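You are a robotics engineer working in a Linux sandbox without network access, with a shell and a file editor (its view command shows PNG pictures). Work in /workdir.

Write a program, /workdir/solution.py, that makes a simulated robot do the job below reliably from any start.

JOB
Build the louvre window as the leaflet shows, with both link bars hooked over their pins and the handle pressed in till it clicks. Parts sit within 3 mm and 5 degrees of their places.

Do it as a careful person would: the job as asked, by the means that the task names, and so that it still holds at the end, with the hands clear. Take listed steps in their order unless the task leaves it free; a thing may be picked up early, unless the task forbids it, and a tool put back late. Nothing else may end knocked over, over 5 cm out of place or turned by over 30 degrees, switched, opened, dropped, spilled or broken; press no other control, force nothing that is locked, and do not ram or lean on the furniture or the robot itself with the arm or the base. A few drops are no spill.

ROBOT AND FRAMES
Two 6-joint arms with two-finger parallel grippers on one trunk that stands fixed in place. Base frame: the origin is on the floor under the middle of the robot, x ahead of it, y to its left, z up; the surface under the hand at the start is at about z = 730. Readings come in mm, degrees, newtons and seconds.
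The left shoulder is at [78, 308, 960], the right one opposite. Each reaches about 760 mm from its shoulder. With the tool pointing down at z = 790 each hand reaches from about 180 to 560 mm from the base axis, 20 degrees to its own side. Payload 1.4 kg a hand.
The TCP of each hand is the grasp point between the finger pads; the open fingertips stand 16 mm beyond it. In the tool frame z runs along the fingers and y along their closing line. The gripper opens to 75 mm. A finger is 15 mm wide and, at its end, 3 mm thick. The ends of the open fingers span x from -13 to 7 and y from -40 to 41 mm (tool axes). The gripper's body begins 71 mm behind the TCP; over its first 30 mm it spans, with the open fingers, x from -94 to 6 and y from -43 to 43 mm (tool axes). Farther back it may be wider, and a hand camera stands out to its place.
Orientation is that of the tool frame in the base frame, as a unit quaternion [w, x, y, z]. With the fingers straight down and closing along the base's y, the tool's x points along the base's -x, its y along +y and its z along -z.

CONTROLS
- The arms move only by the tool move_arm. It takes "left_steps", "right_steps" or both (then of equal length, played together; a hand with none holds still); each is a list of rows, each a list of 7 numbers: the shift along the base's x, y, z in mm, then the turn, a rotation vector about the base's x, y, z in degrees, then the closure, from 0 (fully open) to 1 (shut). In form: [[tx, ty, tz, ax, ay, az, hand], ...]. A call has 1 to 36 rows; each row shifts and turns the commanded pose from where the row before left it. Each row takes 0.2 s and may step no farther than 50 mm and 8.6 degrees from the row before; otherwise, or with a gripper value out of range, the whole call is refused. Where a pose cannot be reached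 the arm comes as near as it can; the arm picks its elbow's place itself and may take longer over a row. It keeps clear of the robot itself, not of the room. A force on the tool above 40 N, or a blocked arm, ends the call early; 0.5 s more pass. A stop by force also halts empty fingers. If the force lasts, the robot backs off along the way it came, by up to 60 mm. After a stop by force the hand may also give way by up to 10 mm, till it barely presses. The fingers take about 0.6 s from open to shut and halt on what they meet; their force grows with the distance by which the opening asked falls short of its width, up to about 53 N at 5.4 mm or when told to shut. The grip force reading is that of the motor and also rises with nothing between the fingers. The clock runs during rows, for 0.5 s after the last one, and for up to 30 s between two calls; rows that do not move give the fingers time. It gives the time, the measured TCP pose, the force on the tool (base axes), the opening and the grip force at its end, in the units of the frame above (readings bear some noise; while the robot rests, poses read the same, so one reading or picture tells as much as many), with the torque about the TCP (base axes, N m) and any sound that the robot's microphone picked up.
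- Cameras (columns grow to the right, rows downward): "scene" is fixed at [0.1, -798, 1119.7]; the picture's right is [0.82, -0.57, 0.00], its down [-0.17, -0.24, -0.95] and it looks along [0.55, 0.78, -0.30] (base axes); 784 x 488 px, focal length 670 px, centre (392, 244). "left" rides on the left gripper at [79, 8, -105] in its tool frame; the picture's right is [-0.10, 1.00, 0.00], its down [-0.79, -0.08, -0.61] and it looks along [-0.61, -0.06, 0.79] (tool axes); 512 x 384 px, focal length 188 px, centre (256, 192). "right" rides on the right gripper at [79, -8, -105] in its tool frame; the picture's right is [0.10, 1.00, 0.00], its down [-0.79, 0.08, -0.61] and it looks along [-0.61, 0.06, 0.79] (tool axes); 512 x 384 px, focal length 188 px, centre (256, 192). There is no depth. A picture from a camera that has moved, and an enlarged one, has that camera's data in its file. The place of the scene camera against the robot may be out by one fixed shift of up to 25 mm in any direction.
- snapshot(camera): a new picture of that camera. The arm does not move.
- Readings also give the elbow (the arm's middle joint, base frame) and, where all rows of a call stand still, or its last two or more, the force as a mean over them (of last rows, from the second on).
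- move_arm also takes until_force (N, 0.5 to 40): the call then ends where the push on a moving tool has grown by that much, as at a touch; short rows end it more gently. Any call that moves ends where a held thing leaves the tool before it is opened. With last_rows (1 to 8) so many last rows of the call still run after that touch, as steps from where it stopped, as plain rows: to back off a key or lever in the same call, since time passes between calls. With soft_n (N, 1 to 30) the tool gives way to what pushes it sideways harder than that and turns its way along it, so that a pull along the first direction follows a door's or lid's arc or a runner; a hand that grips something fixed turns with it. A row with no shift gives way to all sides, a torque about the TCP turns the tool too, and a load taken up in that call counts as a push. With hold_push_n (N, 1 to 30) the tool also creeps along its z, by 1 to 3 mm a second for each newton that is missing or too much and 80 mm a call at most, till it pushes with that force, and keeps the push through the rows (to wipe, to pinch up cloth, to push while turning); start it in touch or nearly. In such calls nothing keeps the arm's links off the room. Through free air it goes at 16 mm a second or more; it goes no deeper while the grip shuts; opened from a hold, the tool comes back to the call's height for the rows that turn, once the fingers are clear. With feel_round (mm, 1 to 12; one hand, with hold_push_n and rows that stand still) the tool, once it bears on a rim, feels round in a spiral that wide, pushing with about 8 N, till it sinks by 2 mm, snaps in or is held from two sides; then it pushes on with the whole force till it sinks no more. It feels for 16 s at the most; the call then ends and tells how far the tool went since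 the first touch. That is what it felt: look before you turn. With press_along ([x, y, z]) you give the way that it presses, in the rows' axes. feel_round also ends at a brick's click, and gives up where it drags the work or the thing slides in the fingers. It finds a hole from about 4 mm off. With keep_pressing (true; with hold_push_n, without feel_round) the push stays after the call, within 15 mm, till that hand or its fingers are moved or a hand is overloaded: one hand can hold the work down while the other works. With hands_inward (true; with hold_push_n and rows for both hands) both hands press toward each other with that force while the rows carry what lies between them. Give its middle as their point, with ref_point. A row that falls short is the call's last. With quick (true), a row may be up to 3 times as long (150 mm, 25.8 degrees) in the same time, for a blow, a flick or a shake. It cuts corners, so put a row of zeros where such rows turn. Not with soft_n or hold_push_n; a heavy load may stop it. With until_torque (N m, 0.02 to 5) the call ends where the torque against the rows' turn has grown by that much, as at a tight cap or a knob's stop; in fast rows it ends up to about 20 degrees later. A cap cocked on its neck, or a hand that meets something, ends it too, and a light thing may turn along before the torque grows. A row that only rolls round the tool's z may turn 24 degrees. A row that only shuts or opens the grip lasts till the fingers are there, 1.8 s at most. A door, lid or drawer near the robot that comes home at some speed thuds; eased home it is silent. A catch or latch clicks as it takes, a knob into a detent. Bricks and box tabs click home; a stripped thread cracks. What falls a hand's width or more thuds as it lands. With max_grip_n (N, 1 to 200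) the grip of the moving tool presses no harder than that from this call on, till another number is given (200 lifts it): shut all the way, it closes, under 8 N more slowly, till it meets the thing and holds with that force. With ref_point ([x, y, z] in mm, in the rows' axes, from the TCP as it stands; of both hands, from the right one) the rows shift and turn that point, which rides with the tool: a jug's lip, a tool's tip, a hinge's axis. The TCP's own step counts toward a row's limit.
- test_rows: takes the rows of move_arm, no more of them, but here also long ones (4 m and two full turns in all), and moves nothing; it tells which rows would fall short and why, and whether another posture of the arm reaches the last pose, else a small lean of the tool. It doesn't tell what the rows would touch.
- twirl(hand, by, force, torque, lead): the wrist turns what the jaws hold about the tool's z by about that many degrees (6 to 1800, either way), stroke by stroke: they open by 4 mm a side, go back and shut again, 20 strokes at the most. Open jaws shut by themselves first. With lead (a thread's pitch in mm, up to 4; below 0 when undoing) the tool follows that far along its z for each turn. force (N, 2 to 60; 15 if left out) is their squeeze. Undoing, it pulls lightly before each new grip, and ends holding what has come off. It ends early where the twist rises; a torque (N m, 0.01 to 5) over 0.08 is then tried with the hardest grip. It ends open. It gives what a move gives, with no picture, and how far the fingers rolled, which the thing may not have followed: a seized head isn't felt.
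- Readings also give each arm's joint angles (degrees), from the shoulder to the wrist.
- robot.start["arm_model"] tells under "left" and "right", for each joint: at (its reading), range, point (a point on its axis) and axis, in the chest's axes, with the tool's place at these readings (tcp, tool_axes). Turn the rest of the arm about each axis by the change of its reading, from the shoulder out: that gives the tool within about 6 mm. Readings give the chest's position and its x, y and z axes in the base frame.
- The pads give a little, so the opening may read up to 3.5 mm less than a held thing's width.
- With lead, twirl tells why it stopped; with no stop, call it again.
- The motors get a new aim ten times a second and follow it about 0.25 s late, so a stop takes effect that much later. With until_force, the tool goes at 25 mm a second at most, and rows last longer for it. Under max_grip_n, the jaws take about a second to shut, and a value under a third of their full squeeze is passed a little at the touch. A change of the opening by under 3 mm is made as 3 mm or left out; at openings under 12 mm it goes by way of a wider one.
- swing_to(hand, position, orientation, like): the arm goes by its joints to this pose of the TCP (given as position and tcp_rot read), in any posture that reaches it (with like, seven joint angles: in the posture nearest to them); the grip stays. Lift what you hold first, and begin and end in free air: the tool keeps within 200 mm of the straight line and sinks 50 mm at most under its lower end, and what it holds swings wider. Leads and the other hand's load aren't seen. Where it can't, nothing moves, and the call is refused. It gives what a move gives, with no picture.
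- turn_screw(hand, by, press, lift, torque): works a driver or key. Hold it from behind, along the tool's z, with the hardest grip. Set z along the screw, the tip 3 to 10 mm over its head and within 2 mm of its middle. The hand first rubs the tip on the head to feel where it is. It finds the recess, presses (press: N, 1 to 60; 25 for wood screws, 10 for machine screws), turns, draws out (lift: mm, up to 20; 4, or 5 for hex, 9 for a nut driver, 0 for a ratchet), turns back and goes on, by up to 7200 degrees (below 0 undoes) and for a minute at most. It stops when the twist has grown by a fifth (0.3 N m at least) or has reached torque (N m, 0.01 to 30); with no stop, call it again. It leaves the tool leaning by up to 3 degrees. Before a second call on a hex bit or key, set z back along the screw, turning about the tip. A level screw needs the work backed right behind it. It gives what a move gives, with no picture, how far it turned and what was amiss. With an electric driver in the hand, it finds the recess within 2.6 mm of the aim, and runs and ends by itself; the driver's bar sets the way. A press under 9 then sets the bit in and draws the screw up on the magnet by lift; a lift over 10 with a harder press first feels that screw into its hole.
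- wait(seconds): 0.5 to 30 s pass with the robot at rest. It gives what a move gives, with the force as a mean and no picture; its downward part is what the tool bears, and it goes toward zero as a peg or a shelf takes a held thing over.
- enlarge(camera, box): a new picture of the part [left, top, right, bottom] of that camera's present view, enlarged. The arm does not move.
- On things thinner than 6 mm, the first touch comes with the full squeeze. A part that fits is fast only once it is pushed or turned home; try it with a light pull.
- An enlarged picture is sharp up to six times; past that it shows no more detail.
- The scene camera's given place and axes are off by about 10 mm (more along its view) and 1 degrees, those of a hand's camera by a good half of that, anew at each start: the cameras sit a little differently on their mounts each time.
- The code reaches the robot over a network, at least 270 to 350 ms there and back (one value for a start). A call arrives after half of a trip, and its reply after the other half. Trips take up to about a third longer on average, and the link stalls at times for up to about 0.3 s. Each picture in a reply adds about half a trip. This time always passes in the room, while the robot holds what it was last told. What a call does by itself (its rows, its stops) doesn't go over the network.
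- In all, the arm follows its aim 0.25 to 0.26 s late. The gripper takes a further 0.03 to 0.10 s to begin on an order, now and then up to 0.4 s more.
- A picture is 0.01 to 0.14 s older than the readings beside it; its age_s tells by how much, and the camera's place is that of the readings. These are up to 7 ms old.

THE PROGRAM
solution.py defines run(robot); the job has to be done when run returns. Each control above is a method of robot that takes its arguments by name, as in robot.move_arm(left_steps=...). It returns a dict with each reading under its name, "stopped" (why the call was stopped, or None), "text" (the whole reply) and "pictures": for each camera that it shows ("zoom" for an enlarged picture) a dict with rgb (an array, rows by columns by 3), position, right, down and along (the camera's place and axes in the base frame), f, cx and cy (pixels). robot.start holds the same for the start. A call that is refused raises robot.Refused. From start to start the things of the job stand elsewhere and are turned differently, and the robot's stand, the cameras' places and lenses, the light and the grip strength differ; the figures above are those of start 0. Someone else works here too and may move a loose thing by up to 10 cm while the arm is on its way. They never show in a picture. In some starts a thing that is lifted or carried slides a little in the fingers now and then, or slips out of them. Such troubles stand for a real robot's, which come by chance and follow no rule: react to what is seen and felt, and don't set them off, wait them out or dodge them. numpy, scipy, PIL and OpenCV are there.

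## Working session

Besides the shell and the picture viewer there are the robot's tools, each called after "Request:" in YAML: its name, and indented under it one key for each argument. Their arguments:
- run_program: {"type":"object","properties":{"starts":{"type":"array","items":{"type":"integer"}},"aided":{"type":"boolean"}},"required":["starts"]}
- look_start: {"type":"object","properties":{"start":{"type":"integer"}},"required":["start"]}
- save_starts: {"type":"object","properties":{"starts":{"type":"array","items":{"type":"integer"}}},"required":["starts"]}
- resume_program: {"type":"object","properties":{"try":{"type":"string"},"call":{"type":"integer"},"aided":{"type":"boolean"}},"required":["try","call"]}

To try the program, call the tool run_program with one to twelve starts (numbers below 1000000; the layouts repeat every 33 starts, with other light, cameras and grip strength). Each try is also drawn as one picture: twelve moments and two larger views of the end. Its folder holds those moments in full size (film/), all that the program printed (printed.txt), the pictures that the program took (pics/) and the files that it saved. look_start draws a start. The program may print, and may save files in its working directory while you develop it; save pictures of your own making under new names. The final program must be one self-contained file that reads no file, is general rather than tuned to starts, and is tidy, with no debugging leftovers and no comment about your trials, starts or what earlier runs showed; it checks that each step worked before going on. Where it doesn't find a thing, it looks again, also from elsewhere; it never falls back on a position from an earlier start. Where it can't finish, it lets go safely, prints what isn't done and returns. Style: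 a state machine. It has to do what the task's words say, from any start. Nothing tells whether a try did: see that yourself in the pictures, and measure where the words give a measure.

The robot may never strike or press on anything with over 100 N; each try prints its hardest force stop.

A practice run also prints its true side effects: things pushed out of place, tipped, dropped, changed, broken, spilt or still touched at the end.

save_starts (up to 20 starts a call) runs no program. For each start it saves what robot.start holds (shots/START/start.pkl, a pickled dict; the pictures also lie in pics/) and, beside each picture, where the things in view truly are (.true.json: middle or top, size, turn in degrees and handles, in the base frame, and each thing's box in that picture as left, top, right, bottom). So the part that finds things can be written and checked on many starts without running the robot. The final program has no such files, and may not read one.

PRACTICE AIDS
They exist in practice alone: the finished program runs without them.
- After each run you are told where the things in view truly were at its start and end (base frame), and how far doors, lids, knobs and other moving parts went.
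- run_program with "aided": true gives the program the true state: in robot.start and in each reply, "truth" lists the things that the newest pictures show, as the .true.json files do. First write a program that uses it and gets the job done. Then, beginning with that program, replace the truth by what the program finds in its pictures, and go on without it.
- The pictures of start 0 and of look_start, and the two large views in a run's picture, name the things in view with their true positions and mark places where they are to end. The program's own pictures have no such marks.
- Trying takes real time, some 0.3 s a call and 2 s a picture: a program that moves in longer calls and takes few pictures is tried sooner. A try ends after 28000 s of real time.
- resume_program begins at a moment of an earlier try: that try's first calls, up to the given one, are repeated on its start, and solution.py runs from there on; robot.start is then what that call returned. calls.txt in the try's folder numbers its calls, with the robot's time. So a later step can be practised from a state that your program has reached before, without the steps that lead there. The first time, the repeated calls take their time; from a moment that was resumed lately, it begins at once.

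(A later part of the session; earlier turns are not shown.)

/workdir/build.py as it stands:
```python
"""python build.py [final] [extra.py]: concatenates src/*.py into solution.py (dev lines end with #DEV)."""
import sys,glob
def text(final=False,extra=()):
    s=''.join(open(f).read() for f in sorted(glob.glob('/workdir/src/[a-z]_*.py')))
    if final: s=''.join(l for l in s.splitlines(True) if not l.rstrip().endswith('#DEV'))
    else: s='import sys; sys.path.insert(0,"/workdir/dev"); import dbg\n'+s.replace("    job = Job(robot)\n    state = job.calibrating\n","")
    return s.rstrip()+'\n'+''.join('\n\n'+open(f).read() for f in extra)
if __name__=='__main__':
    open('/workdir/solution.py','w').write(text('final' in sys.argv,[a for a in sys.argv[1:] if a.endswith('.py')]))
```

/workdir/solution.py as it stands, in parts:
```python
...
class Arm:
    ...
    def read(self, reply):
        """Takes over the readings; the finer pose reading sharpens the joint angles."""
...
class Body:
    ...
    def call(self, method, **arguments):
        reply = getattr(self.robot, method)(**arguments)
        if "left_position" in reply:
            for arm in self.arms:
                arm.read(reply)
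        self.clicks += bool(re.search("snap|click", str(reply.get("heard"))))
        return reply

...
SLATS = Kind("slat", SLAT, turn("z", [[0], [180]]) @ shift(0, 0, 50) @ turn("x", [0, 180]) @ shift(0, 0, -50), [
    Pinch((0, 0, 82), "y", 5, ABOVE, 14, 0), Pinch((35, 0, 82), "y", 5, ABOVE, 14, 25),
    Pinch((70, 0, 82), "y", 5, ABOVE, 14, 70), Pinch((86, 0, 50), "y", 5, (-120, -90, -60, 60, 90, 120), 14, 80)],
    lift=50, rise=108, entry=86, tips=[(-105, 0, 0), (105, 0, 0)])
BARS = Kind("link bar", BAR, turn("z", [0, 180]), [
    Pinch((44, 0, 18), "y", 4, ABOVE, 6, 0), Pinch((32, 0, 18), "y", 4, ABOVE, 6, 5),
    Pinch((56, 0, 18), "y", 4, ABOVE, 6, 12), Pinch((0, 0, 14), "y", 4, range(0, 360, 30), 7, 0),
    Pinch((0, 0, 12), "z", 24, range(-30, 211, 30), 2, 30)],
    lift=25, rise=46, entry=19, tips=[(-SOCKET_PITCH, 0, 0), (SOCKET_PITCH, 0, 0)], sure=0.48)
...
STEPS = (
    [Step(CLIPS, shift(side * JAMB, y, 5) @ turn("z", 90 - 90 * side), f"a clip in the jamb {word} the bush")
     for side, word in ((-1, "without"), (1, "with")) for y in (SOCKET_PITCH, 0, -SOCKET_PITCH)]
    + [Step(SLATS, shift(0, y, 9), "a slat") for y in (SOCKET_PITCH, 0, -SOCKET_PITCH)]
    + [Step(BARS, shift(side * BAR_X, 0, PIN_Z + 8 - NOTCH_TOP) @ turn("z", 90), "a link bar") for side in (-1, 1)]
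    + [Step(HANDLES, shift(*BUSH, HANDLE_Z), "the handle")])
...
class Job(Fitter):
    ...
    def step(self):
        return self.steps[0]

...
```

View /workdir/tmp/s1.png

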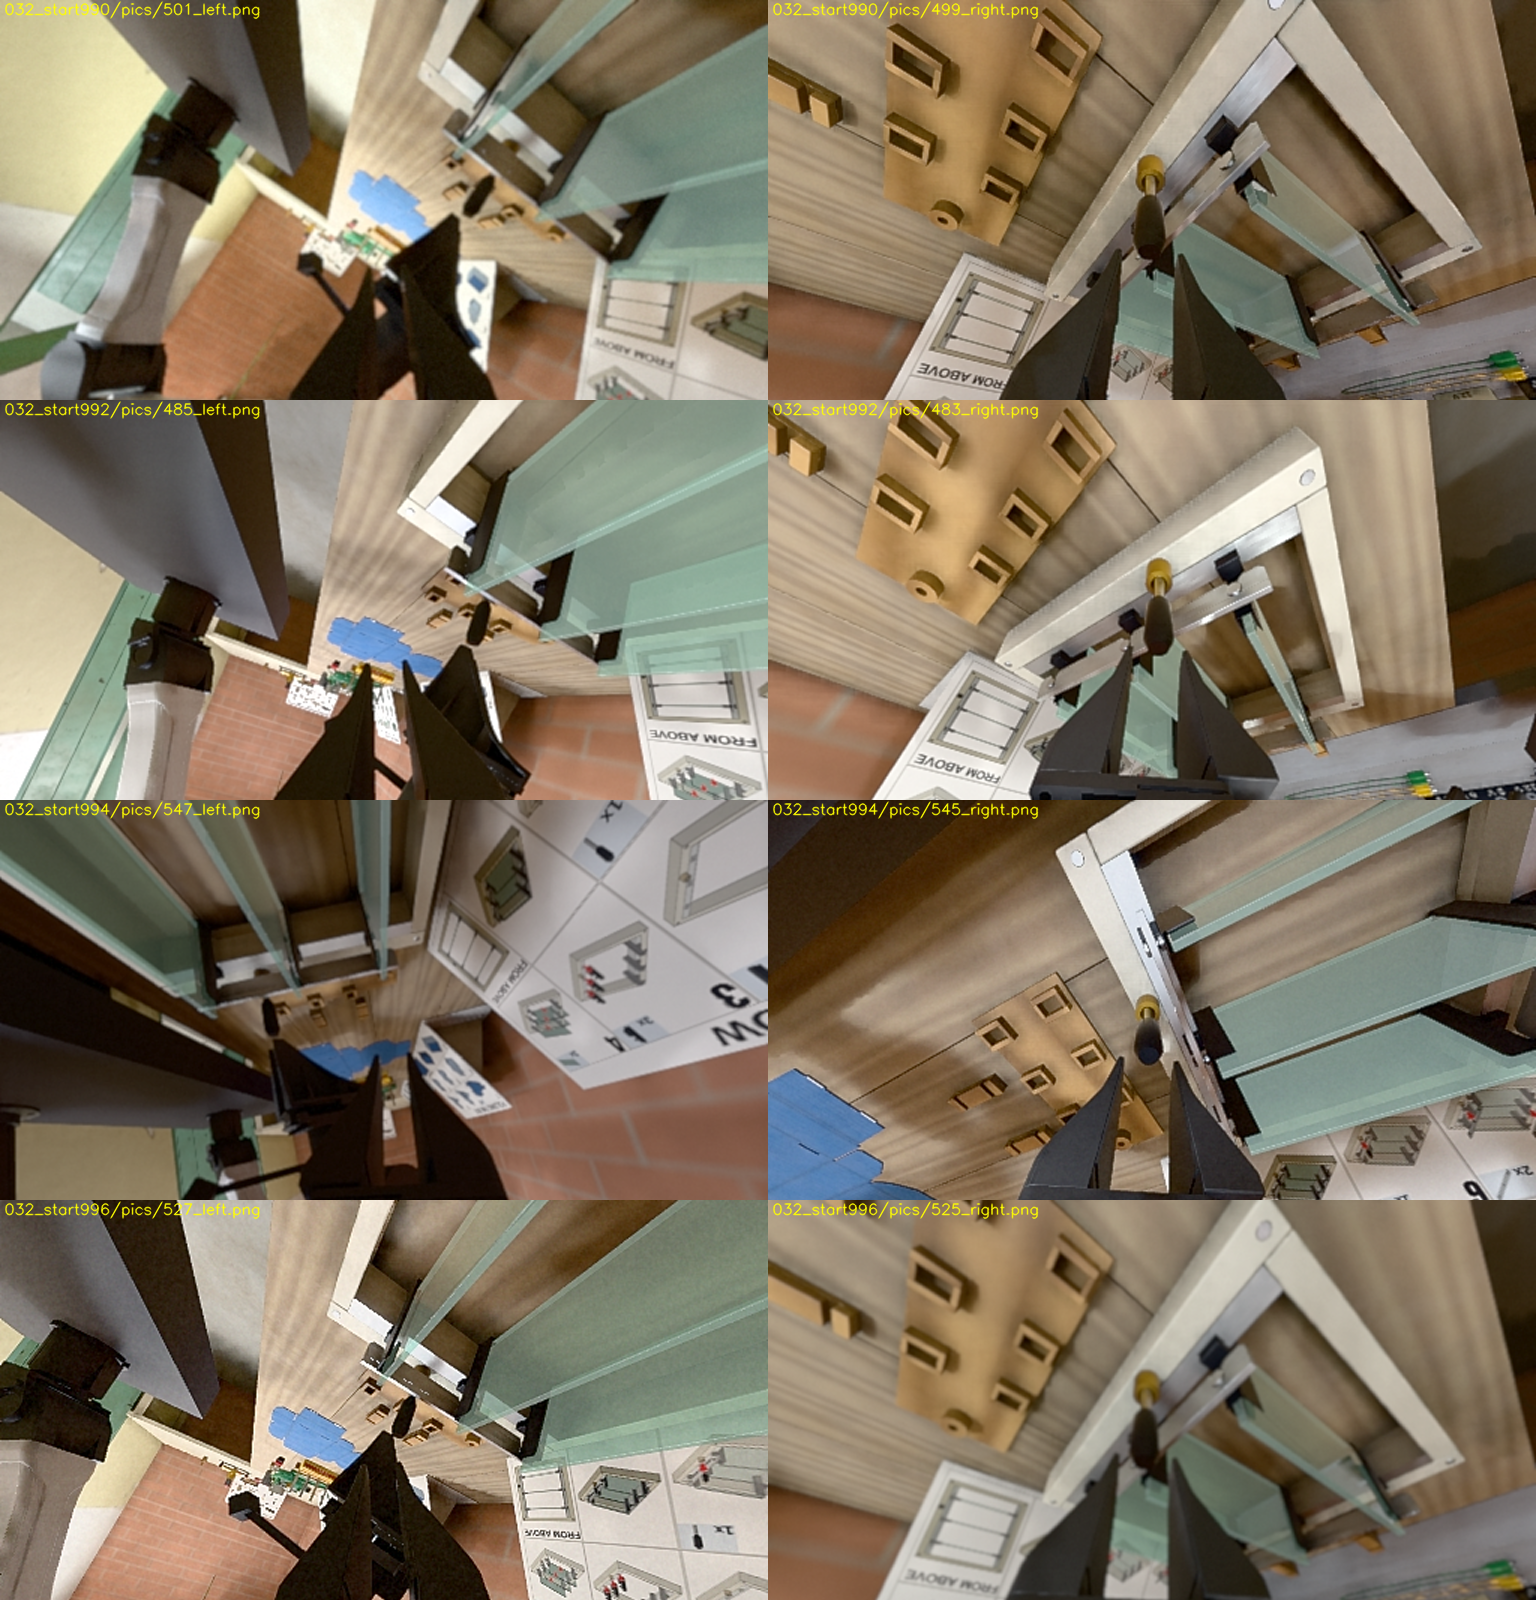

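```bash
cd /workdir && python - <<'E'
import cv2,numpy as np
rows=[]
for r in ('990','992'):
    im=cv2.imread('runs/032_start%s/film.png'%r)[600:]
    rows.append(im)
cv2.imwrite('tmp/s1.png',np.vstack(rows))
E
```

```text
(no output)
```

View /workdir/tmp/s1.png

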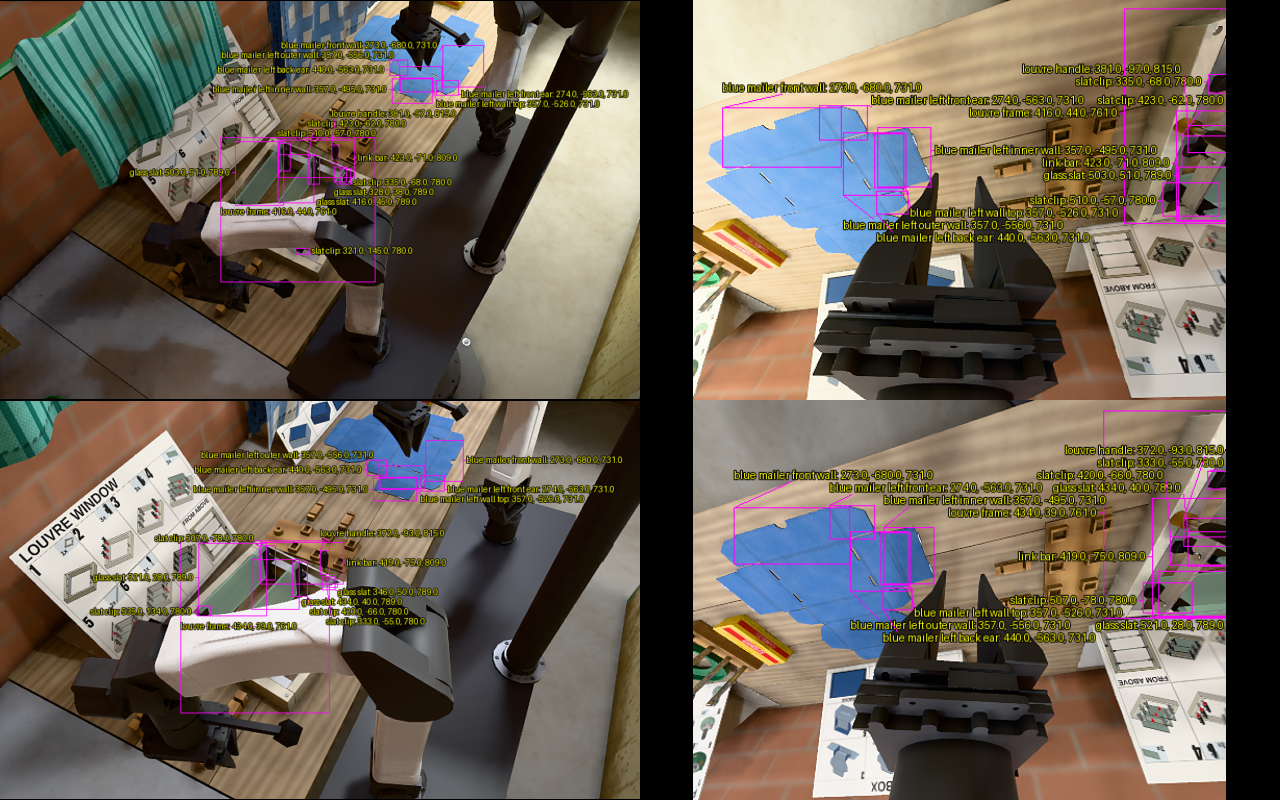

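```bash
cd /workdir && python - <<'E'
import glob,cv2,numpy as np
rows=[]
for r in ('990','992'):
    fs=sorted(glob.glob('runs/032_start%s/pics/*.png'%r),key=lambda f:int(f.split('/')[-1].split('_')[0]))
    print([f.split('/')[-1][:-4] for f in fs[-44:]])
E
```

```text
['395_zoom', '405_left', '406_zoom', '407_right', '408_zoom', '412_zoom', '419_right', '420_zoom', '421_left', '422_zoom', '426_right', '427_zoom', '428_left', '429_zoom', '439_right', '440_zoom', '441_left', '442_zoom', '444_zoom', '450_right', '451_zoom', '452_left', '453_zoom', '456_right', '457_zoom', '459_left', '460_zoom', '469_right', '470_zoom', '471_left', '472_zoom', '474_zoom', '480_right', '481_zoom', '482_left', '483_zoom', '486_right', '487_zoom', '489_left', '490_zoom', '499_right', '500_zoom', '501_left', '502_zoom']
['383_zoom', '392_left', '393_zoom', '394_right', '395_zoom', '398_zoom', '406_right', '407_zoom', '408_left', '409_zoom', '414_right', '415_zoom', '416_left', '417_zoom', '425_right', '426_zoom', '427_left', '428_zoom', '431_zoom', '437_right', '438_zoom', '439_left', '440_zoom', '442_right', '443_zoom', '444_left', '445_zoom', '453_right', '454_zoom', '455_left', '456_zoom', '459_zoom', '465_right', '466_zoom', '467_left', '468_zoom', '470_right', '471_zoom', '472_left', '473_zoom', '483_right', '484_zoom', '485_left', '486_zoom']
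```

```bash
cd /workdir && python - <<'E'
import glob,cv2,numpy as np
rows=[]
for r,names in (('990',['440_zoom','442_zoom','470_zoom']),('992',['426_zoom','428_zoom','454_zoom'])):
    ims=[]
    for n in names:
        im=cv2.imread('runs/032_start%s/pics/%s.png'%(r,n)); im=cv2.resize((255*(im/255.)**.8).astype('uint8'),(560,420)); cv2.putText(im,r+' '+n,(4,14),0,.5,(0,255,255),1,cv2.LINE_AA); ims.append(im)
    rows.append(np.hstack(ims))
cv2.imwrite('tmp/s1.png',np.vstack(rows))
E
```

```text
(no output)
```

View /workdir/tmp/s1.png

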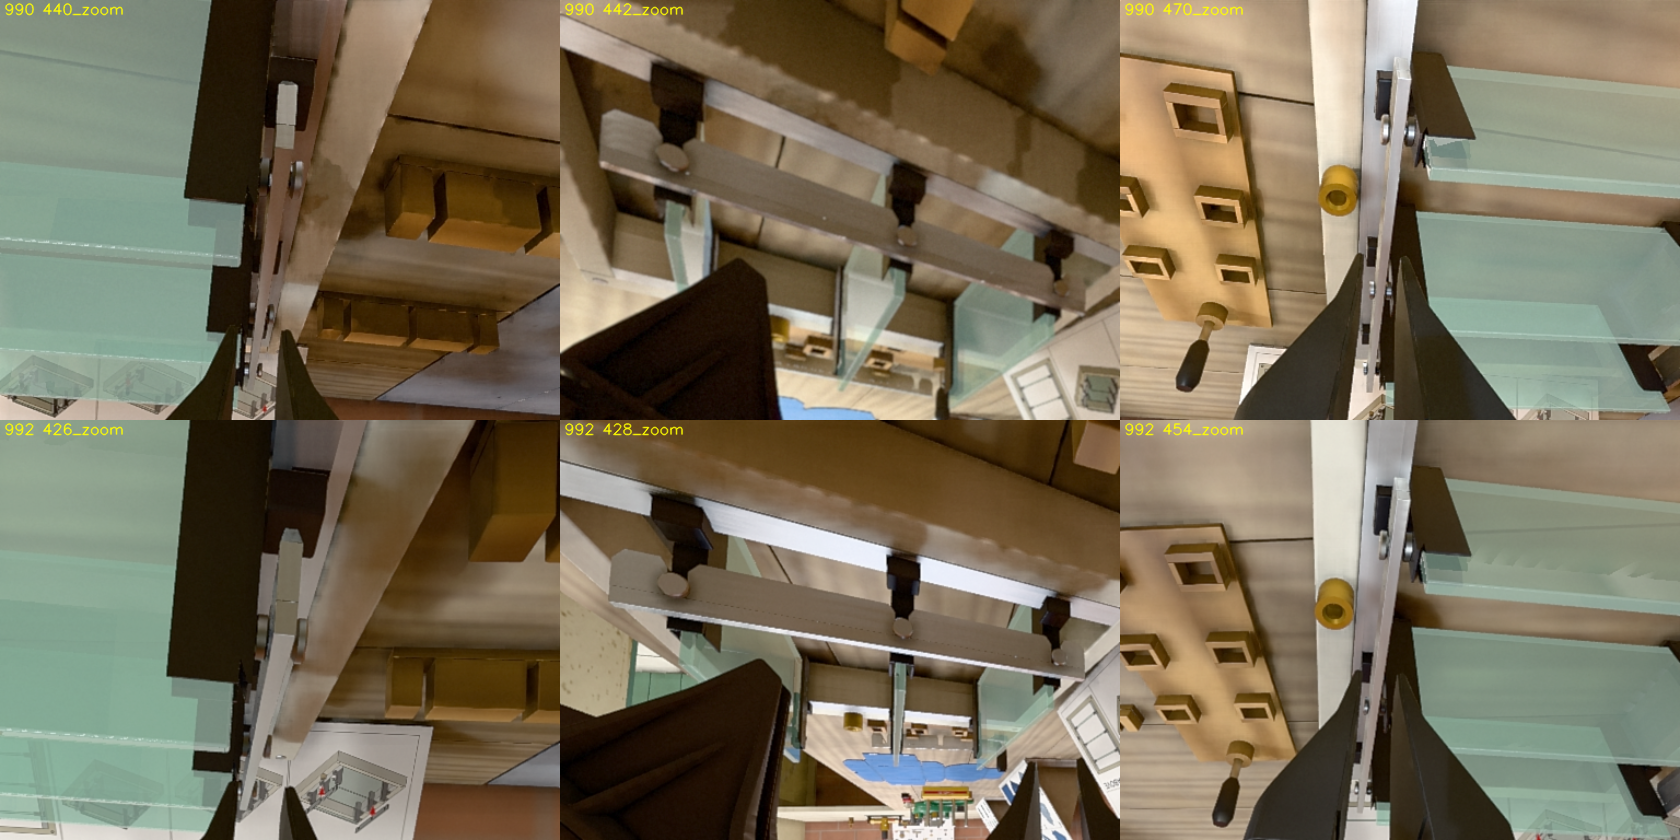

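```bash
cd /workdir
cat > tmp/droptest.py <<'E'
import os
_TESTS = eval(open('/workdir/tmp/droptests.txt').read())
_index, _when, _share = _TESTS[int(os.getcwd().split('start')[-1].split('_')[0])]
PATIENCE = 9
_Job = Job


class Job(_Job):
    dropped, target, now = False, None, ''

    def surveying(self):
        state = super().surveying()
        self.steps = [STEPS[_index]]
        return state

    def loose(self, shape):
        parts = super().loose(shape)
        return [part for part in parts if not getattr(part, 'spare', False)]

    def routing(self):
        if not self.dropped:
            for part in super().loose(self.step.kind.shape):
                part.spare = True
        return super().routing()

    def passing(self):
        self.now = 'passing'
        return super().passing()

    def lining_up(self):
        self.now = 'lining'
        return super().lining_up()

    def inserting(self):
        if self.step.kind in (SLATS, BARS):
            dbg.log('TEST DONE')
            return None
        return super().inserting()

    def send(self, aims, rest=0):
        arm = self.holder
        if not self.dropped and arm in aims and len(aims[arm]) > 4 and self.now and _when in ('any', self.now):
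            self.dropped = True
            n = max(2, int(len(aims[arm]) * _share))
            _Job.send(self, {arm: aims[arm][:n]})
            dbg.log('DROP at', arm.held.centre)
            rows = [[0.0] * 6 + [max(0, 1 - (arm.opening + 24) / 75)]] * 5 + [[0.0] * 6 + [1.0]] * 4
            self.call('move_arm', **{arm.side + '_steps': rows})
            return False
        return _Job.send(self, aims, rest)
E
cat > tmp/droptests.txt <<'E'
{1030:(9,'any',0.3),1031:(9,'any',0.6),1032:(10,'any',0.9),1035:(11,'any',0.4),1037:(11,'any',0.85),1040:(6,'any',0.25),1041:(7,'any',0.5),1042:(8,'any',0.85)}
E
python build.py tmp/droptest.py && python -c "import ast;ast.parse(open('solution.py').read())"
```

```text
(no output)
```

Request:
run_program:
  starts: [1030,1031,1035,1040,1032,1037,1041,1042]
  aided: true

```text
start 1030: the program ran to its end; ended at 399 s after 130 calls; force stops 0; side effects: none; picture: runs/033_start1030/film.png
truly, at the start (base frame, mm): louvre frame middle [393.0, 46.0, 761.0], turned -98.0 degrees; glass slat middle [462.0, 350.0, 786.0], turned 0.0 degrees; glass slat middle [462.0, 295.0, 786.0], turned 0.0 degrees; glass slat middle [462.0, 240.0, 786.0], turned 0.0 degrees; slat clip middle [283.0, -157.0, 738.0], turned -109.0 degrees; slat clip middle [550.0, -467.0, 738.0], turned 154.0 degrees; slat clip middle [293.0, -329.0, 738.0], turned -8.0 degrees; slat clip middle [422.0, -378.0, 738.0], turned 134.0 degrees; slat clip middle [430.0, -418.0, 738.0], turned -46.0 degrees; slat clip middle [262.0, -274.0, 738.0], turned -23.0 degrees; link bar middle [462.0, -297.0, 748.0], turned -90.0 degrees; link bar middle [462.0, -337.0, 748.0], turned -90.0 degrees; louvre handle middle [554.0, -207.0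, 776.0], turned 90.0 degrees; green plug middle [280.0, 679.0, 738.0], turned 0.0 degrees; blue mailer left inner wall middle [357.0, -495.0, 731.0], turned to 0.0 degrees (shut 90.0, open 0.0); blue mailer left wall top middle [357.0, -526.0, 731.0], turned to 0.0 degrees (shut 90.0, open 0.0)
truly, at the end (base frame, mm): louvre frame middle [393.0, 46.0, 761.0], turned -98.0 degrees; glass slat middle [462.0, 350.0, 786.0], turned 0.0 degrees; glass slat middle [462.0, 295.0, 786.0], turned 0.0 degrees; glass slat middle [462.0, 240.0, 786.0], turned 0.0 degrees; slat clip middle [283.0, -157.0, 738.0], turned -109.0 degrees; slat clip middle [550.0, -467.0, 738.0], turned 154.0 degrees; slat clip middle [293.0, -329.0, 738.0], turned -8.0 degrees; slat clip middle [422.0, -378.0, 738.0], turned 134.0 degrees; slat clip middle [430.0, -418.0, 738.0], turned -46.0 degrees; slat clip middle [262.0, -274.0, 738.0], turned -23.0 degrees; link bar middle [461.0, -297.0, 748.0], turned -90.0 degrees; link bar middle [622.0, -305.0, 735.0], turned -90.0 degrees; louvre handle middle [554.0, -207.0, 776.0], turned 90.0 degrees; blue mailer left inner wall middle [357.0, -495.0, 731.0], turned to 0.0 degrees (shut 90.0, open 0.0); blue mailer left wall top middle [357.0, -526.0, 731.0], turned to 0.0 degrees (shut 90.0, open 0.0); blue mailer left front ear middle [274.0, -563.0, 731.0], turned to -0.0 degrees (shut 90.0, open 0.0)
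truly, parts that move: blue mailer left inner wall turns from 90 (shut) to 0 (open) degrees: 0 at the start, 0 to 0 on the way, 0 at the end; blue mailer left wall top turns from 90 (shut) to 0 (open) degrees: 0 at the start, 0 to 0 on the way, 0 at the end; blue mailer left front ear turns from 90 (shut) to 0 (open) degrees: -0 at the start, -0 to -0 on the way, -0 at the end; blue mailer left back ear turns from 90 (shut) to 0 (open) degrees: 0 at the start, 0 to 0 on the way, 0 at the end; blue mailer left lid wing turns from 90 (shut) to 0 (open) degrees: 0 at the start, 0 to 0 on the way, 0 at the end; blue mailer left outer wall turns from 90 (shut) to 0 (open) degrees: -0 at the start, -0 to -0 on the way, -0 at the end; blue mailer back wall turns from 90 (shut) to 0 (open) degrees: -0 at the start, -0 to -0 on the way, -0 at the end; blue mailer front wall turns from 90 (shut) to 0 (open) degrees: 0 at the start, 0 to 0 on the way, 0 at the end

start 1031: the program ran to its end; ended at 208 s after 80 calls; force stops 0; side effects: lv bar0 is still touched; picture: runs/033_start1031/film.png
truly, at the start (base frame, mm): louvre frame middle [398.0, -60.0, 761.0], turned -88.0 degrees; glass slat middle [412.0, 250.0, 786.0], turned 0.0 degrees; glass slat middle [412.0, 195.0, 786.0], turned 0.0 degrees; glass slat middle [412.0, 140.0, 786.0], turned 0.0 degrees; slat clip middle [517.0, -376.0, 741.0], turned 76.0 degrees; slat clip middle [350.0, -511.0, 738.0], turned 82.0 degrees; slat clip middle [495.0, -482.0, 738.0], turned 60.0 degrees; slat clip middle [432.0, -488.0, 738.0], turned -170.0 degrees; slat clip middle [501.0, -245.0, 740.0], turned 91.0 degrees; slat clip middle [238.0, -383.0, 738.0], turned -147.0 degrees; link bar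 middle [412.0, -397.0, 748.0], turned -90.0 degrees; link bar middle [412.0, -437.0, 748.0], turned -90.0 degrees; louvre handle middle [504.0, -307.0, 776.0], turned 90.0 degrees; blue mailer left inner wall middle [307.0, -595.0, 731.0], turned to 0.0 degrees (shut 90.0, open 0.0); blue mailer left wall top middle [307.0, -626.0, 731.0], turned to 0.0 degrees (shut 90.0, open 0.0); blue mailer left outer wall middle [307.0, -656.0, 731.0], turned to -0.0 degrees (shut 90.0, open 0.0)
truly, at the end (base frame, mm): louvre frame middle [398.0, -60.0, 761.0], turned -88.0 degrees; glass slat middle [412.0, 250.0, 786.0], turned 0.0 degrees; glass slat middle [412.0, 195.0, 786.0], turned 0.0 degrees; glass slat middle [412.0, 140.0, 786.0], turned 0.0 degrees; slat clip middle [517.0, -375.0, 741.0], turned 76.0 degrees; slat clip middle [350.0, -511.0, 738.0], turned 82.0 degrees; slat clip middle [495.0, -482.0, 738.0], turned 60.0 degrees; slat clip middle [432.0, -488.0, 738.0], turned -170.0 degrees; slat clip middle [501.0, -245.0, 740.0], turned 91.0 degrees; slat clip middle [238.0, -383.0, 738.0], turned -147.0 degrees; link bar middle [393.0, 55.0, 834.0], turned -89.0 degrees; link bar middle [497.0, -129.0, 777.0], turned -33.0 degrees; louvre handle middle [504.0, -307.0, 776.0], turned 90.0 degrees; louvre leaflet middle [679.0, -23.0, 863.0], turned -90.0 degrees
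truly, parts that move: blue mailer left inner wall turns from 90 (shut) to 0 (open) degrees: 0 at the start, 0 to 0 on the way, 0 at the end; blue mailer left wall top turns from 90 (shut) to 0 (open) degrees: 0 at the start, 0 to 0 on the way, 0 at the end; blue mailer left outer wall turns from 90 (shut) to 0 (open) degrees: -0 at the start, -0 to -0 on the way, -0 at the end; blue mailer left back ear turns from 90 (shut) to 0 (open) degrees: 0 at the start, 0 to 0 on the way, 0 at the end; blue mailer left lid wing turns from 90 (shut) to 0 (open) degrees: 0 at the start, 0 to 0 on the way, 0 at the end

start 1035: the program ran to its end; ended at 237 s after 97 calls; force stops 0; side effects: none; picture: runs/033_start1035/film.png
truly, at the start (base frame, mm): louvre frame middle [415.0, 84.0, 761.0], turned -91.0 degrees; glass slat middle [462.0, 400.0, 786.0], turned 0.0 degrees; glass slat middle [462.0, 345.0, 786.0], turned 0.0 degrees; glass slat middle [462.0, 290.0, 786.0], turned 0.0 degrees; slat clip middle [415.0, -77.0, 770.0], turned -3.0 degrees; slat clip middle [377.0, -358.0, 738.0], turned 24.0 degrees; slat clip middle [505.0, -379.0, 738.0], turned 41.0 degrees; slat clip middle [277.0, -228.0, 738.0], turned 106.0 degrees; slat clip middle [315.0, -135.0, 740.0], turned 143.0 degrees; slat clip middle [675.0, -245.0, 738.0], turned 125.0 degrees; link bar middle [462.0, -247.0, 748.0], turned -90.0 degrees; link bar middle [462.0, -287.0, 748.0], turned -90.0 degrees; louvre handle middle [554.0, -157.0, 776.0], turned 90.0 degrees; blue mailer left front ear middle [275.0, -513.0, 731.0], turned to -0.0 degrees (shut 90.0, open 0.0); blue mailer left wall top middle [357.0, -475.0, 731.0], turned to 0.0 degrees (shut 90.0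, open 0.0); blue mailer left outer wall middle [357.0, -506.0, 731.0], turned to -0.0 degrees (shut 90.0, open 0.0)
truly, at the end (base frame, mm): louvre frame middle [415.0, 84.0, 761.0], turned -91.0 degrees; glass slat middle [462.0, 400.0, 786.0], turned 0.0 degrees; glass slat middle [462.0, 345.0, 786.0], turned 0.0 degrees; glass slat middle [462.0, 290.0, 786.0], turned 0.0 degrees; slat clip middle [415.0, -77.0, 770.0], turned -3.0 degrees; slat clip middle [377.0, -358.0, 738.0], turned 24.0 degrees; slat clip middle [505.0, -379.0, 738.0], turned 41.0 degrees; slat clip middle [277.0, -228.0, 738.0], turned 106.0 degrees; slat clip middle [315.0, -135.0, 740.0], turned 143.0 degrees; slat clip middle [675.0, -245.0, 738.0], turned 125.0 degrees; link bar middle [462.0, -247.0, 748.0], turned -90.0 degrees; link bar middle [462.0, -287.0, 748.0], turned -90.0 degrees; louvre handle middle [369.0, -54.0, 815.0], turned 135.0 degrees; blue mailer left inner wall middle [357.0, -445.0, 731.0], turned to 0.0 degrees (shut 90.0, open 0.0); blue mailer left wall top middle [357.0, -475.0, 731.0], turned to 0.0 degrees (shut 90.0, open 0.0); blue mailer left front ear middle [275.0, -513.0, 731.0], turned to -0.0 degrees (shut 90.0, open 0.0)
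truly, parts that move: blue mailer left front ear turns from 90 (shut) to 0 (open) degrees: -0 at the start, -0 to -0 on the way, -0 at the end; blue mailer left wall top turns from 90 (shut) to 0 (open) degrees: 0 at the start, 0 to 0 on the way, 0 at the end; blue mailer left outer wall turns from 90 (shut) to 0 (open) degrees: -0 at the start, -0 to -0 on the way, -0 at the end; blue mailer left inner wall turns from 90 (shut) to 0 (open) degrees: 0 at the start, 0 to 0 on the way, 0 at the end; blue mailer left back ear turns from 90 (shut) to 0 (open) degrees: 0 at the start, 0 to 0 on the way, 0 at the end; blue mailer left lid wing turns from 90 (shut) to 0 (open) degrees: 0 at the start, 0 to 0 on the way, 0 at the end

start 1040: the program ran to its end; ended at 233 s after 90 calls; force stops 0; side effects: lv slat0 is still touched; picture: runs/033_start1040/film.png
truly, at the start (base frame, mm): louvre frame middle [341.0, -70.0, 761.0], turned -92.0 degrees; glass slat middle [412.0, 250.0, 786.0], turned 0.0 degrees; glass slat middle [412.0, 195.0, 786.0], turned 0.0 degrees; glass slat middle [412.0, 140.0, 786.0], turned 0.0 degrees; slat clip middle [349.0, -476.0, 738.0], turned -95.0 degrees; slat clip middle [569.0, -473.0, 738.0], turned -57.0 degrees; slat clip middle [285.0, -356.0, 738.0], turned -177.0 degrees; slat clip middle [526.0, -370.0, 741.0], turned -111.0 degrees; slat clip middle [462.0, -292.0, 781.0], turned 142.0 degrees; slat clip middle [239.0, -291.0, 738.0], turned -172.0 degrees; link bar middle [412.0, -397.0, 748.0], turned -90.0 degrees; link bar middle [412.0, -437.0, 748.0], turned -90.0 degrees; louvre handle middle [504.0, -307.0, 776.0], turned 90.0 degrees; blue mailer left inner wall middle [307.0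, -595.0, 731.0], turned to 0.0 degrees (shut 90.0, open 0.0); green plug middle [230.0, 579.0, 738.0], turned 0.0 degrees; blue mailer left wall top middle [307.0, -626.0, 731.0], turned to 0.0 degrees (shut 90.0, open 0.0)
truly, at the end (base frame, mm): louvre frame middle [341.0, -70.0, 761.0], turned -92.0 degrees; glass slat middle [427.0, -74.0, 879.0], turned -92.0 degrees; glass slat middle [412.0, 195.0, 786.0], turned 0.0 degrees; glass slat middle [440.0, 130.0, 766.0], turned -4.0 degrees; slat clip middle [349.0, -476.0, 738.0], turned -95.0 degrees; slat clip middle [569.0, -473.0, 738.0], turned -57.0 degrees; slat clip middle [285.0, -356.0, 738.0], turned -177.0 degrees; slat clip middle [526.0, -370.0, 741.0], turned -111.0 degrees; slat clip middle [462.0, -292.0, 781.0], turned 142.0 degrees; slat clip middle [239.0, -291.0, 738.0], turned -172.0 degrees; link bar middle [412.0, -397.0, 748.0], turned -90.0 degrees; link bar middle [412.0, -437.0, 748.0], turned -90.0 degrees; louvre handle middle [504.0, -307.0, 776.0], turned 90.0 degrees; louvre leaflet middle [646.0, 4.0, 863.0], turned -89.0 degrees
truly, parts that move: blue mailer left inner wall turns from 90 (shut) to 0 (open) degrees: 0 at the start, 0 to 0 on the way, 0 at the end; blue mailer left wall top turns from 90 (shut) to 0 (open) degrees: 0 at the start, 0 to 0 on the way, 0 at the end; blue mailer left outer wall turns from 90 (shut) to 0 (open) degrees: -0 at the start, -0 to -0 on the way, -0 at the end; blue mailer left back ear turns from 90 (shut) to 0 (open) degrees: 0 at the start, 0 to 0 on the way, 0 at the end

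start 1032: the program ran to its end; ended at 456 s after 135 calls; force stops 0; side effects: none; picture: runs/033_start1032/film.png
truly, at the start (base frame, mm): louvre frame middle [372.0, 47.0, 761.0], turned -86.0 degrees; glass slat middle [412.0, 350.0, 786.0], turned 0.0 degrees; glass slat middle [412.0, 295.0, 786.0], turned 0.0 degrees; glass slat middle [412.0, 240.0, 786.0], turned 0.0 degrees; slat clip middle [352.0, -217.0, 744.0], turned 1.0 degrees; slat clip middle [277.0, -182.0, 738.0], turned 15.0 degrees; slat clip middle [511.0, -244.0, 781.0], turned -9.0 degrees; slat clip middle [527.0, -437.0, 738.0], turned 166.0 degrees; slat clip middle [611.0, -256.0, 738.0], turned -87.0 degrees; slat clip middle [473.0, -182.0, 744.0], turned 170.0 degrees; link bar middle [412.0, -297.0, 748.0], turned -90.0 degrees; link bar middle [412.0, -337.0, 748.0], turned -90.0 degrees; louvre handle middle [504.0, -207.0, 776.0], turned 90.0 degrees; blue mailer left inner wall middle [307.0, -495.0, 731.0], turned to 0.0 degrees (shut 90.0, open 0.0); blue mailer left wall top middle [307.0, -526.0, 731.0], turned to 0.0 degrees (shut 90.0, open 0.0); blue mailer left front ear middle [224.0, -563.0, 731.0], turned to -0.0 degrees (shut 90.0, open 0.0)
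truly, at the end (base frame, mm): louvre frame middle [372.0, 47.0, 761.0], turned -86.0 degrees; glass slat middle [412.0, 350.0, 786.0], turned 0.0 degrees; glass slat middle [412.0, 295.0, 786.0], turned 0.0 degrees; glass slat middle [412.0, 240.0, 786.0], turned 0.0 degrees; slat clip middle [352.0, -217.0, 744.0], turned 1.0 degrees; slat clip middle [277.0, -182.0, 738.0], turned 15.0 degrees; slat clip middle [511.0, -244.0, 781.0], turned -9.0 degrees; slat clip middle [527.0, -437.0, 738.0], turned 166.0 degrees; slat clip middle [611.0, -256.0, 738.0], turned -87.0 degrees; slat clip middle [473.0, -182.0, 744.0], turned 170.0 degrees; link bar middle [382.0, -72.0, 777.0], turned -132.0 degrees; link bar middle [417.0, -338.0, 748.0], turned -90.0 degrees; louvre handle middle [504.0, -207.0, 776.0], turned 90.0 degrees; blue mailer left inner wall middle [307.0, -495.0, 731.0], turned to 0.0 degrees (shut 90.0, open 0.0); blue mailer left wall top middle [307.0, -526.0, 731.0], turned to 0.0 degrees (shut 90.0, open 0.0); blue mailer left outer wall middle [307.0, -556.0, 731.0], turned to -0.0 degrees (shut 90.0, open 0.0)
truly, parts that move: blue mailer left inner wall turns from 90 (shut) to 0 (open) degrees: 0 at the start, 0 to 0 on the way, 0 at the end; blue mailer left wall top turns from 90 (shut) to 0 (open) degrees: 0 at the start, 0 to 0 on the way, 0 at the end; blue mailer left front ear turns from 90 (shut) to 0 (open) degrees: -0 at the start, -0 to -0 on the way, -0 at the end; blue mailer left outer wall turns from 90 (shut) to 0 (open) degrees: -0 at the start, -0 to -0 on the way, -0 at the end; blue mailer left lid wing turns from 90 (shut) to 0 (open) degrees: 0 at the start, 0 to 0 on the way, 0 at the end; blue mailer left back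 ear turns from 90 (shut) to 0 (open) degrees: 0 at the start, 0 to 0 on the way, 0 at the end; blue mailer back wall turns from 90 (shut) to 0 (open) degrees: -0 at the start, -0 to -0 on the way, -0 at the end; blue mailer front wall turns from 90 (shut) to 0 (open) degrees: 0 at the start, 0 to 0 on the way, 0 at the end

start 1037: the program ran to its end; ended at 253 s after 94 calls; force stops 0; side effects: none; picture: runs/033_start1037/film.png
truly, at the start (base frame, mm): louvre frame middle [433.0, 38.0, 761.0], turned -91.0 degrees; glass slat middle [462.0, 350.0, 786.0], turned 0.0 degrees; glass slat middle [462.0, 295.0, 786.0], turned 0.0 degrees; glass slat middle [462.0, 240.0, 786.0], turned 0.0 degrees; slat clip middle [330.0, -189.0, 739.0], turned 24.0 degrees; slat clip middle [576.0, -433.0, 738.0], turned -161.0 degrees; slat clip middle [276.0, -196.0, 738.0], turned -136.0 degrees; slat clip middle [542.0, -268.0, 741.0], turned 90.0 degrees; slat clip middle [468.0, -202.0, 781.0], turned -19.0 degrees; slat clip middle [459.0, -380.0, 738.0], turned -85.0 degrees; link bar middle [462.0, -297.0, 748.0], turned -90.0 degrees; link bar middle [462.0, -337.0, 748.0], turned -90.0 degrees; louvre handle middle [554.0, -207.0, 776.0], turned 90.0 degrees; blue mailer left inner wall middle [357.0, -495.0, 731.0], turned to 0.0 degrees (shut 90.0, open 0.0); blue mailer left wall top middle [357.0, -526.0, 731.0], turned to 0.0 degrees (shut 90.0, open 0.0); louvre leaflet middle [717.0, 36.0, 863.0], turned -90.0 degrees
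truly, at the end (base frame, mm): louvre frame middle [433.0, 38.0, 761.0], turned -91.0 degrees; glass slat middle [462.0, 350.0, 786.0], turned 0.0 degrees; glass slat middle [462.0, 295.0, 786.0], turned 0.0 degrees; glass slat middle [462.0, 240.0, 786.0], turned 0.0 degrees; slat clip middle [330.0, -189.0, 739.0], turned 24.0 degrees; slat clip middle [576.0, -433.0, 738.0], turned -161.0 degrees; slat clip middle [276.0, -196.0, 738.0], turned -136.0 degrees; slat clip middle [542.0, -268.0, 741.0], turned 90.0 degrees; slat clip middle [468.0, -202.0, 781.0], turned -18.0 degrees; slat clip middle [459.0, -380.0, 738.0], turned -85.0 degrees; link bar middle [462.0, -297.0, 748.0], turned -90.0 degrees; link bar middle [462.0, -337.0, 748.0], turned -90.0 degrees; louvre handle middle [457.0, -249.0, 744.0], turned 165.0 degrees; blue mailer left inner wall middle [357.0, -495.0, 731.0], turned to 0.0 degrees (shut 90.0, open 0.0); blue mailer left wall top middle [357.0, -526.0, 731.0], turned to 0.0 degrees (shut 90.0, open 0.0); blue mailer left front ear middle [274.0, -563.0, 731.0], turned to -0.0 degrees (shut 90.0, open 0.0)
truly, parts that move: blue mailer left inner wall turns from 90 (shut) to 0 (open) degrees: 0 at the start, 0 to 0 on the way, 0 at the end; blue mailer left wall top turns from 90 (shut) to 0 (open) degrees: 0 at the start, 0 to 0 on the way, 0 at the end; blue mailer left outer wall turns from 90 (shut) to 0 (open) degrees: -0 at the start, -0 to -0 on the way, -0 at the end; blue mailer left front ear turns from 90 (shut) to 0 (open) degrees: -0 at the start, -0 to -0 on the way, -0 at the end; blue mailer left back ear turns from 90 (shut) to 0 (open) degrees: 0 at the start, 0 to 0 on the way, 0 at the end; blue mailer left lid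 wing turns from 90 (shut) to 0 (open) degrees: 0 at the start, 0 to 0 on the way, 0 at the end; blue mailer front wall turns from 90 (shut) to 0 (open) degrees: 0 at the start, 0 to 0 on the way, 0 at the end

start 1041: the program ran to its end; ended at 174 s after 71 calls; force stops 0; side effects: lv slat2 is still touched; picture: runs/033_start1041/film.png
truly, at the start (base frame, mm): louvre frame middle [419.0, -27.0, 761.0], turned -91.0 degrees; glass slat middle [462.0, 300.0, 786.0], turned 0.0 degrees; glass slat middle [462.0, 245.0, 786.0], turned 0.0 degrees; glass slat middle [462.0, 190.0, 786.0], turned 0.0 degrees; slat clip middle [278.0, -247.0, 738.0], turned 24.0 degrees; slat clip middle [403.0, -257.0, 744.0], turned -91.0 degrees; slat clip middle [440.0, -327.0, 746.0], turned 169.0 degrees; slat clip middle [285.0, -362.0, 738.0], turned 91.0 degrees; slat clip middle [469.0, -473.0, 738.0], turned 116.0 degrees; slat clip middle [609.0, -258.0, 740.0], turned -110.0 degrees; link bar middle [462.0, -348.0, 748.0], turned -90.0 degrees; link bar middle [462.0, -387.0, 748.0], turned -90.0 degrees; louvre handle middle [554.0, -257.0, 776.0], turned 90.0 degrees; green plug middle [280.0, 629.0, 738.0], turned 0.0 degrees; blue mailer left inner wall middle [357.0, -545.0, 731.0], turned to 0.0 degrees (shut 90.0, open 0.0); blue mailer left wall top middle [357.0, -576.0, 731.0], turned to 0.0 degrees (shut 90.0, open 0.0)
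truly, at the end (base frame, mm): louvre frame middle [419.0, -27.0, 761.0], turned -91.0 degrees; glass slat middle [421.0, 23.0, 761.0], turned -46.0 degrees; glass slat middle [462.0, 245.0, 786.0], turned 0.0 degrees; glass slat middle [415.0, -28.0, 879.0], turned -91.0 degrees; slat clip middle [278.0, -247.0, 738.0], turned 24.0 degrees; slat clip middle [403.0, -257.0, 744.0], turned -91.0 degrees; slat clip middle [440.0, -327.0, 746.0], turned 169.0 degrees; slat clip middle [285.0, -362.0, 738.0], turned 91.0 degrees; slat clip middle [469.0, -473.0, 738.0], turned 116.0 degrees; slat clip middle [609.0, -258.0, 740.0], turned -110.0 degrees; link bar middle [462.0, -348.0, 748.0], turned -90.0 degrees; link bar middle [462.0, -387.0, 748.0], turned -90.0 degrees; louvre handle middle [554.0, -257.0, 776.0], turned 90.0 degrees; louvre leaflet middle [705.0, 34.0, 863.0], turned -86.0 degrees
truly, parts that move: blue mailer left inner wall turns from 90 (shut) to 0 (open) degrees: 0 at the start, 0 to 0 on the way, 0 at the end; blue mailer left wall top turns from 90 (shut) to 0 (open) degrees: 0 at the start, 0 to 0 on the way, 0 at the end; blue mailer left outer wall turns from 90 (shut) to 0 (open) degrees: -0 at the start, -0 to -0 on the way, -0 at the end; blue mailer left back ear turns from 90 (shut) to 0 (open) degrees: 0 at the start, 0 to 0 on the way, 0 at the end

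start 1042: the program ran to its end; ended at 184 s after 73 calls; force stops 0; side effects: lv slat2 is still touched; picture: runs/033_start1042/film.png
truly, at the start (base frame, mm): louvre frame middle [343.0, 47.0, 761.0], turned -90.0 degrees; glass slat middle [412.0, 350.0, 786.0], turned 0.0 degrees; glass slat middle [412.0, 295.0, 786.0], turned 0.0 degrees; glass slat middle [412.0, 240.0, 786.0], turned 0.0 degrees; slat clip middle [383.0, -393.0, 738.0], turned 19.0 degrees; slat clip middle [672.0, -212.0, 738.0], turned 79.0 degrees; slat clip middle [360.0, -268.0, 748.0], turned -120.0 degrees; slat clip middle [266.0, -207.0, 739.0], turned -91.0 degrees; slat clip middle [344.0, -393.0, 738.0], turned -160.0 degrees; slat clip middle [238.0, -293.0, 738.0], turned -9.0 degrees; link bar middle [412.0, -297.0, 748.0], turned -90.0 degrees; link bar middle [412.0, -337.0, 748.0], turned -90.0 degrees; louvre handle middle [504.0, -207.0, 776.0], turned 90.0 degrees; green plug middle [230.0, 679.0, 738.0], turned 0.0 degrees; blue mailer left inner wall middle [307.0, -495.0, 731.0], turned to 0.0 degrees (shut 90.0, open 0.0)
truly, at the end (base frame, mm): louvre frame middle [343.0, 47.0, 761.0], turned -90.0 degrees; glass slat middle [412.0, 350.0, 786.0], turned 0.0 degrees; glass slat middle [285.0, 64.0, 758.0], turned -71.0 degrees; glass slat middle [254.0, 44.0, 881.0], turned -90.0 degrees; slat clip middle [383.0, -393.0, 738.0], turned 19.0 degrees; slat clip middle [672.0, -212.0, 738.0], turned 79.0 degrees; slat clip middle [360.0, -268.0, 748.0], turned -120.0 degrees; slat clip middle [266.0, -207.0, 739.0], turned -91.0 degrees; slat clip middle [344.0, -393.0, 738.0], turned -160.0 degrees; slat clip middle [238.0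, -293.0, 738.0], turned -9.0 degrees; link bar middle [412.0, -297.0, 748.0], turned -90.0 degrees; link bar middle [412.0, -337.0, 748.0], turned -90.0 degrees; louvre handle middle [504.0, -207.0, 776.0], turned 90.0 degrees; louvre leaflet middle [674.0, 66.0, 863.0], turned -92.0 degrees
truly, parts that move: blue mailer left inner wall turns from 90 (shut) to 0 (open) degrees: 0 at the start, 0 to 0 on the way, 0 at the end; blue mailer left wall top turns from 90 (shut) to 0 (open) degrees: 0 at the start, 0 to 0 on the way, 0 at the end; blue mailer left outer wall turns from 90 (shut) to 0 (open) degrees: -0 at the start, -0 to -0 on the way, -0 at the end; blue mailer left front ear turns from 90 (shut) to 0 (open) degrees: -0 at the start, -0 to -0 on the way, -0 at the end; blue mailer left back ear turns from 90 (shut) to 0 (open) degrees: 0 at the start, 0 to 0 on the way, 0 at the end
```

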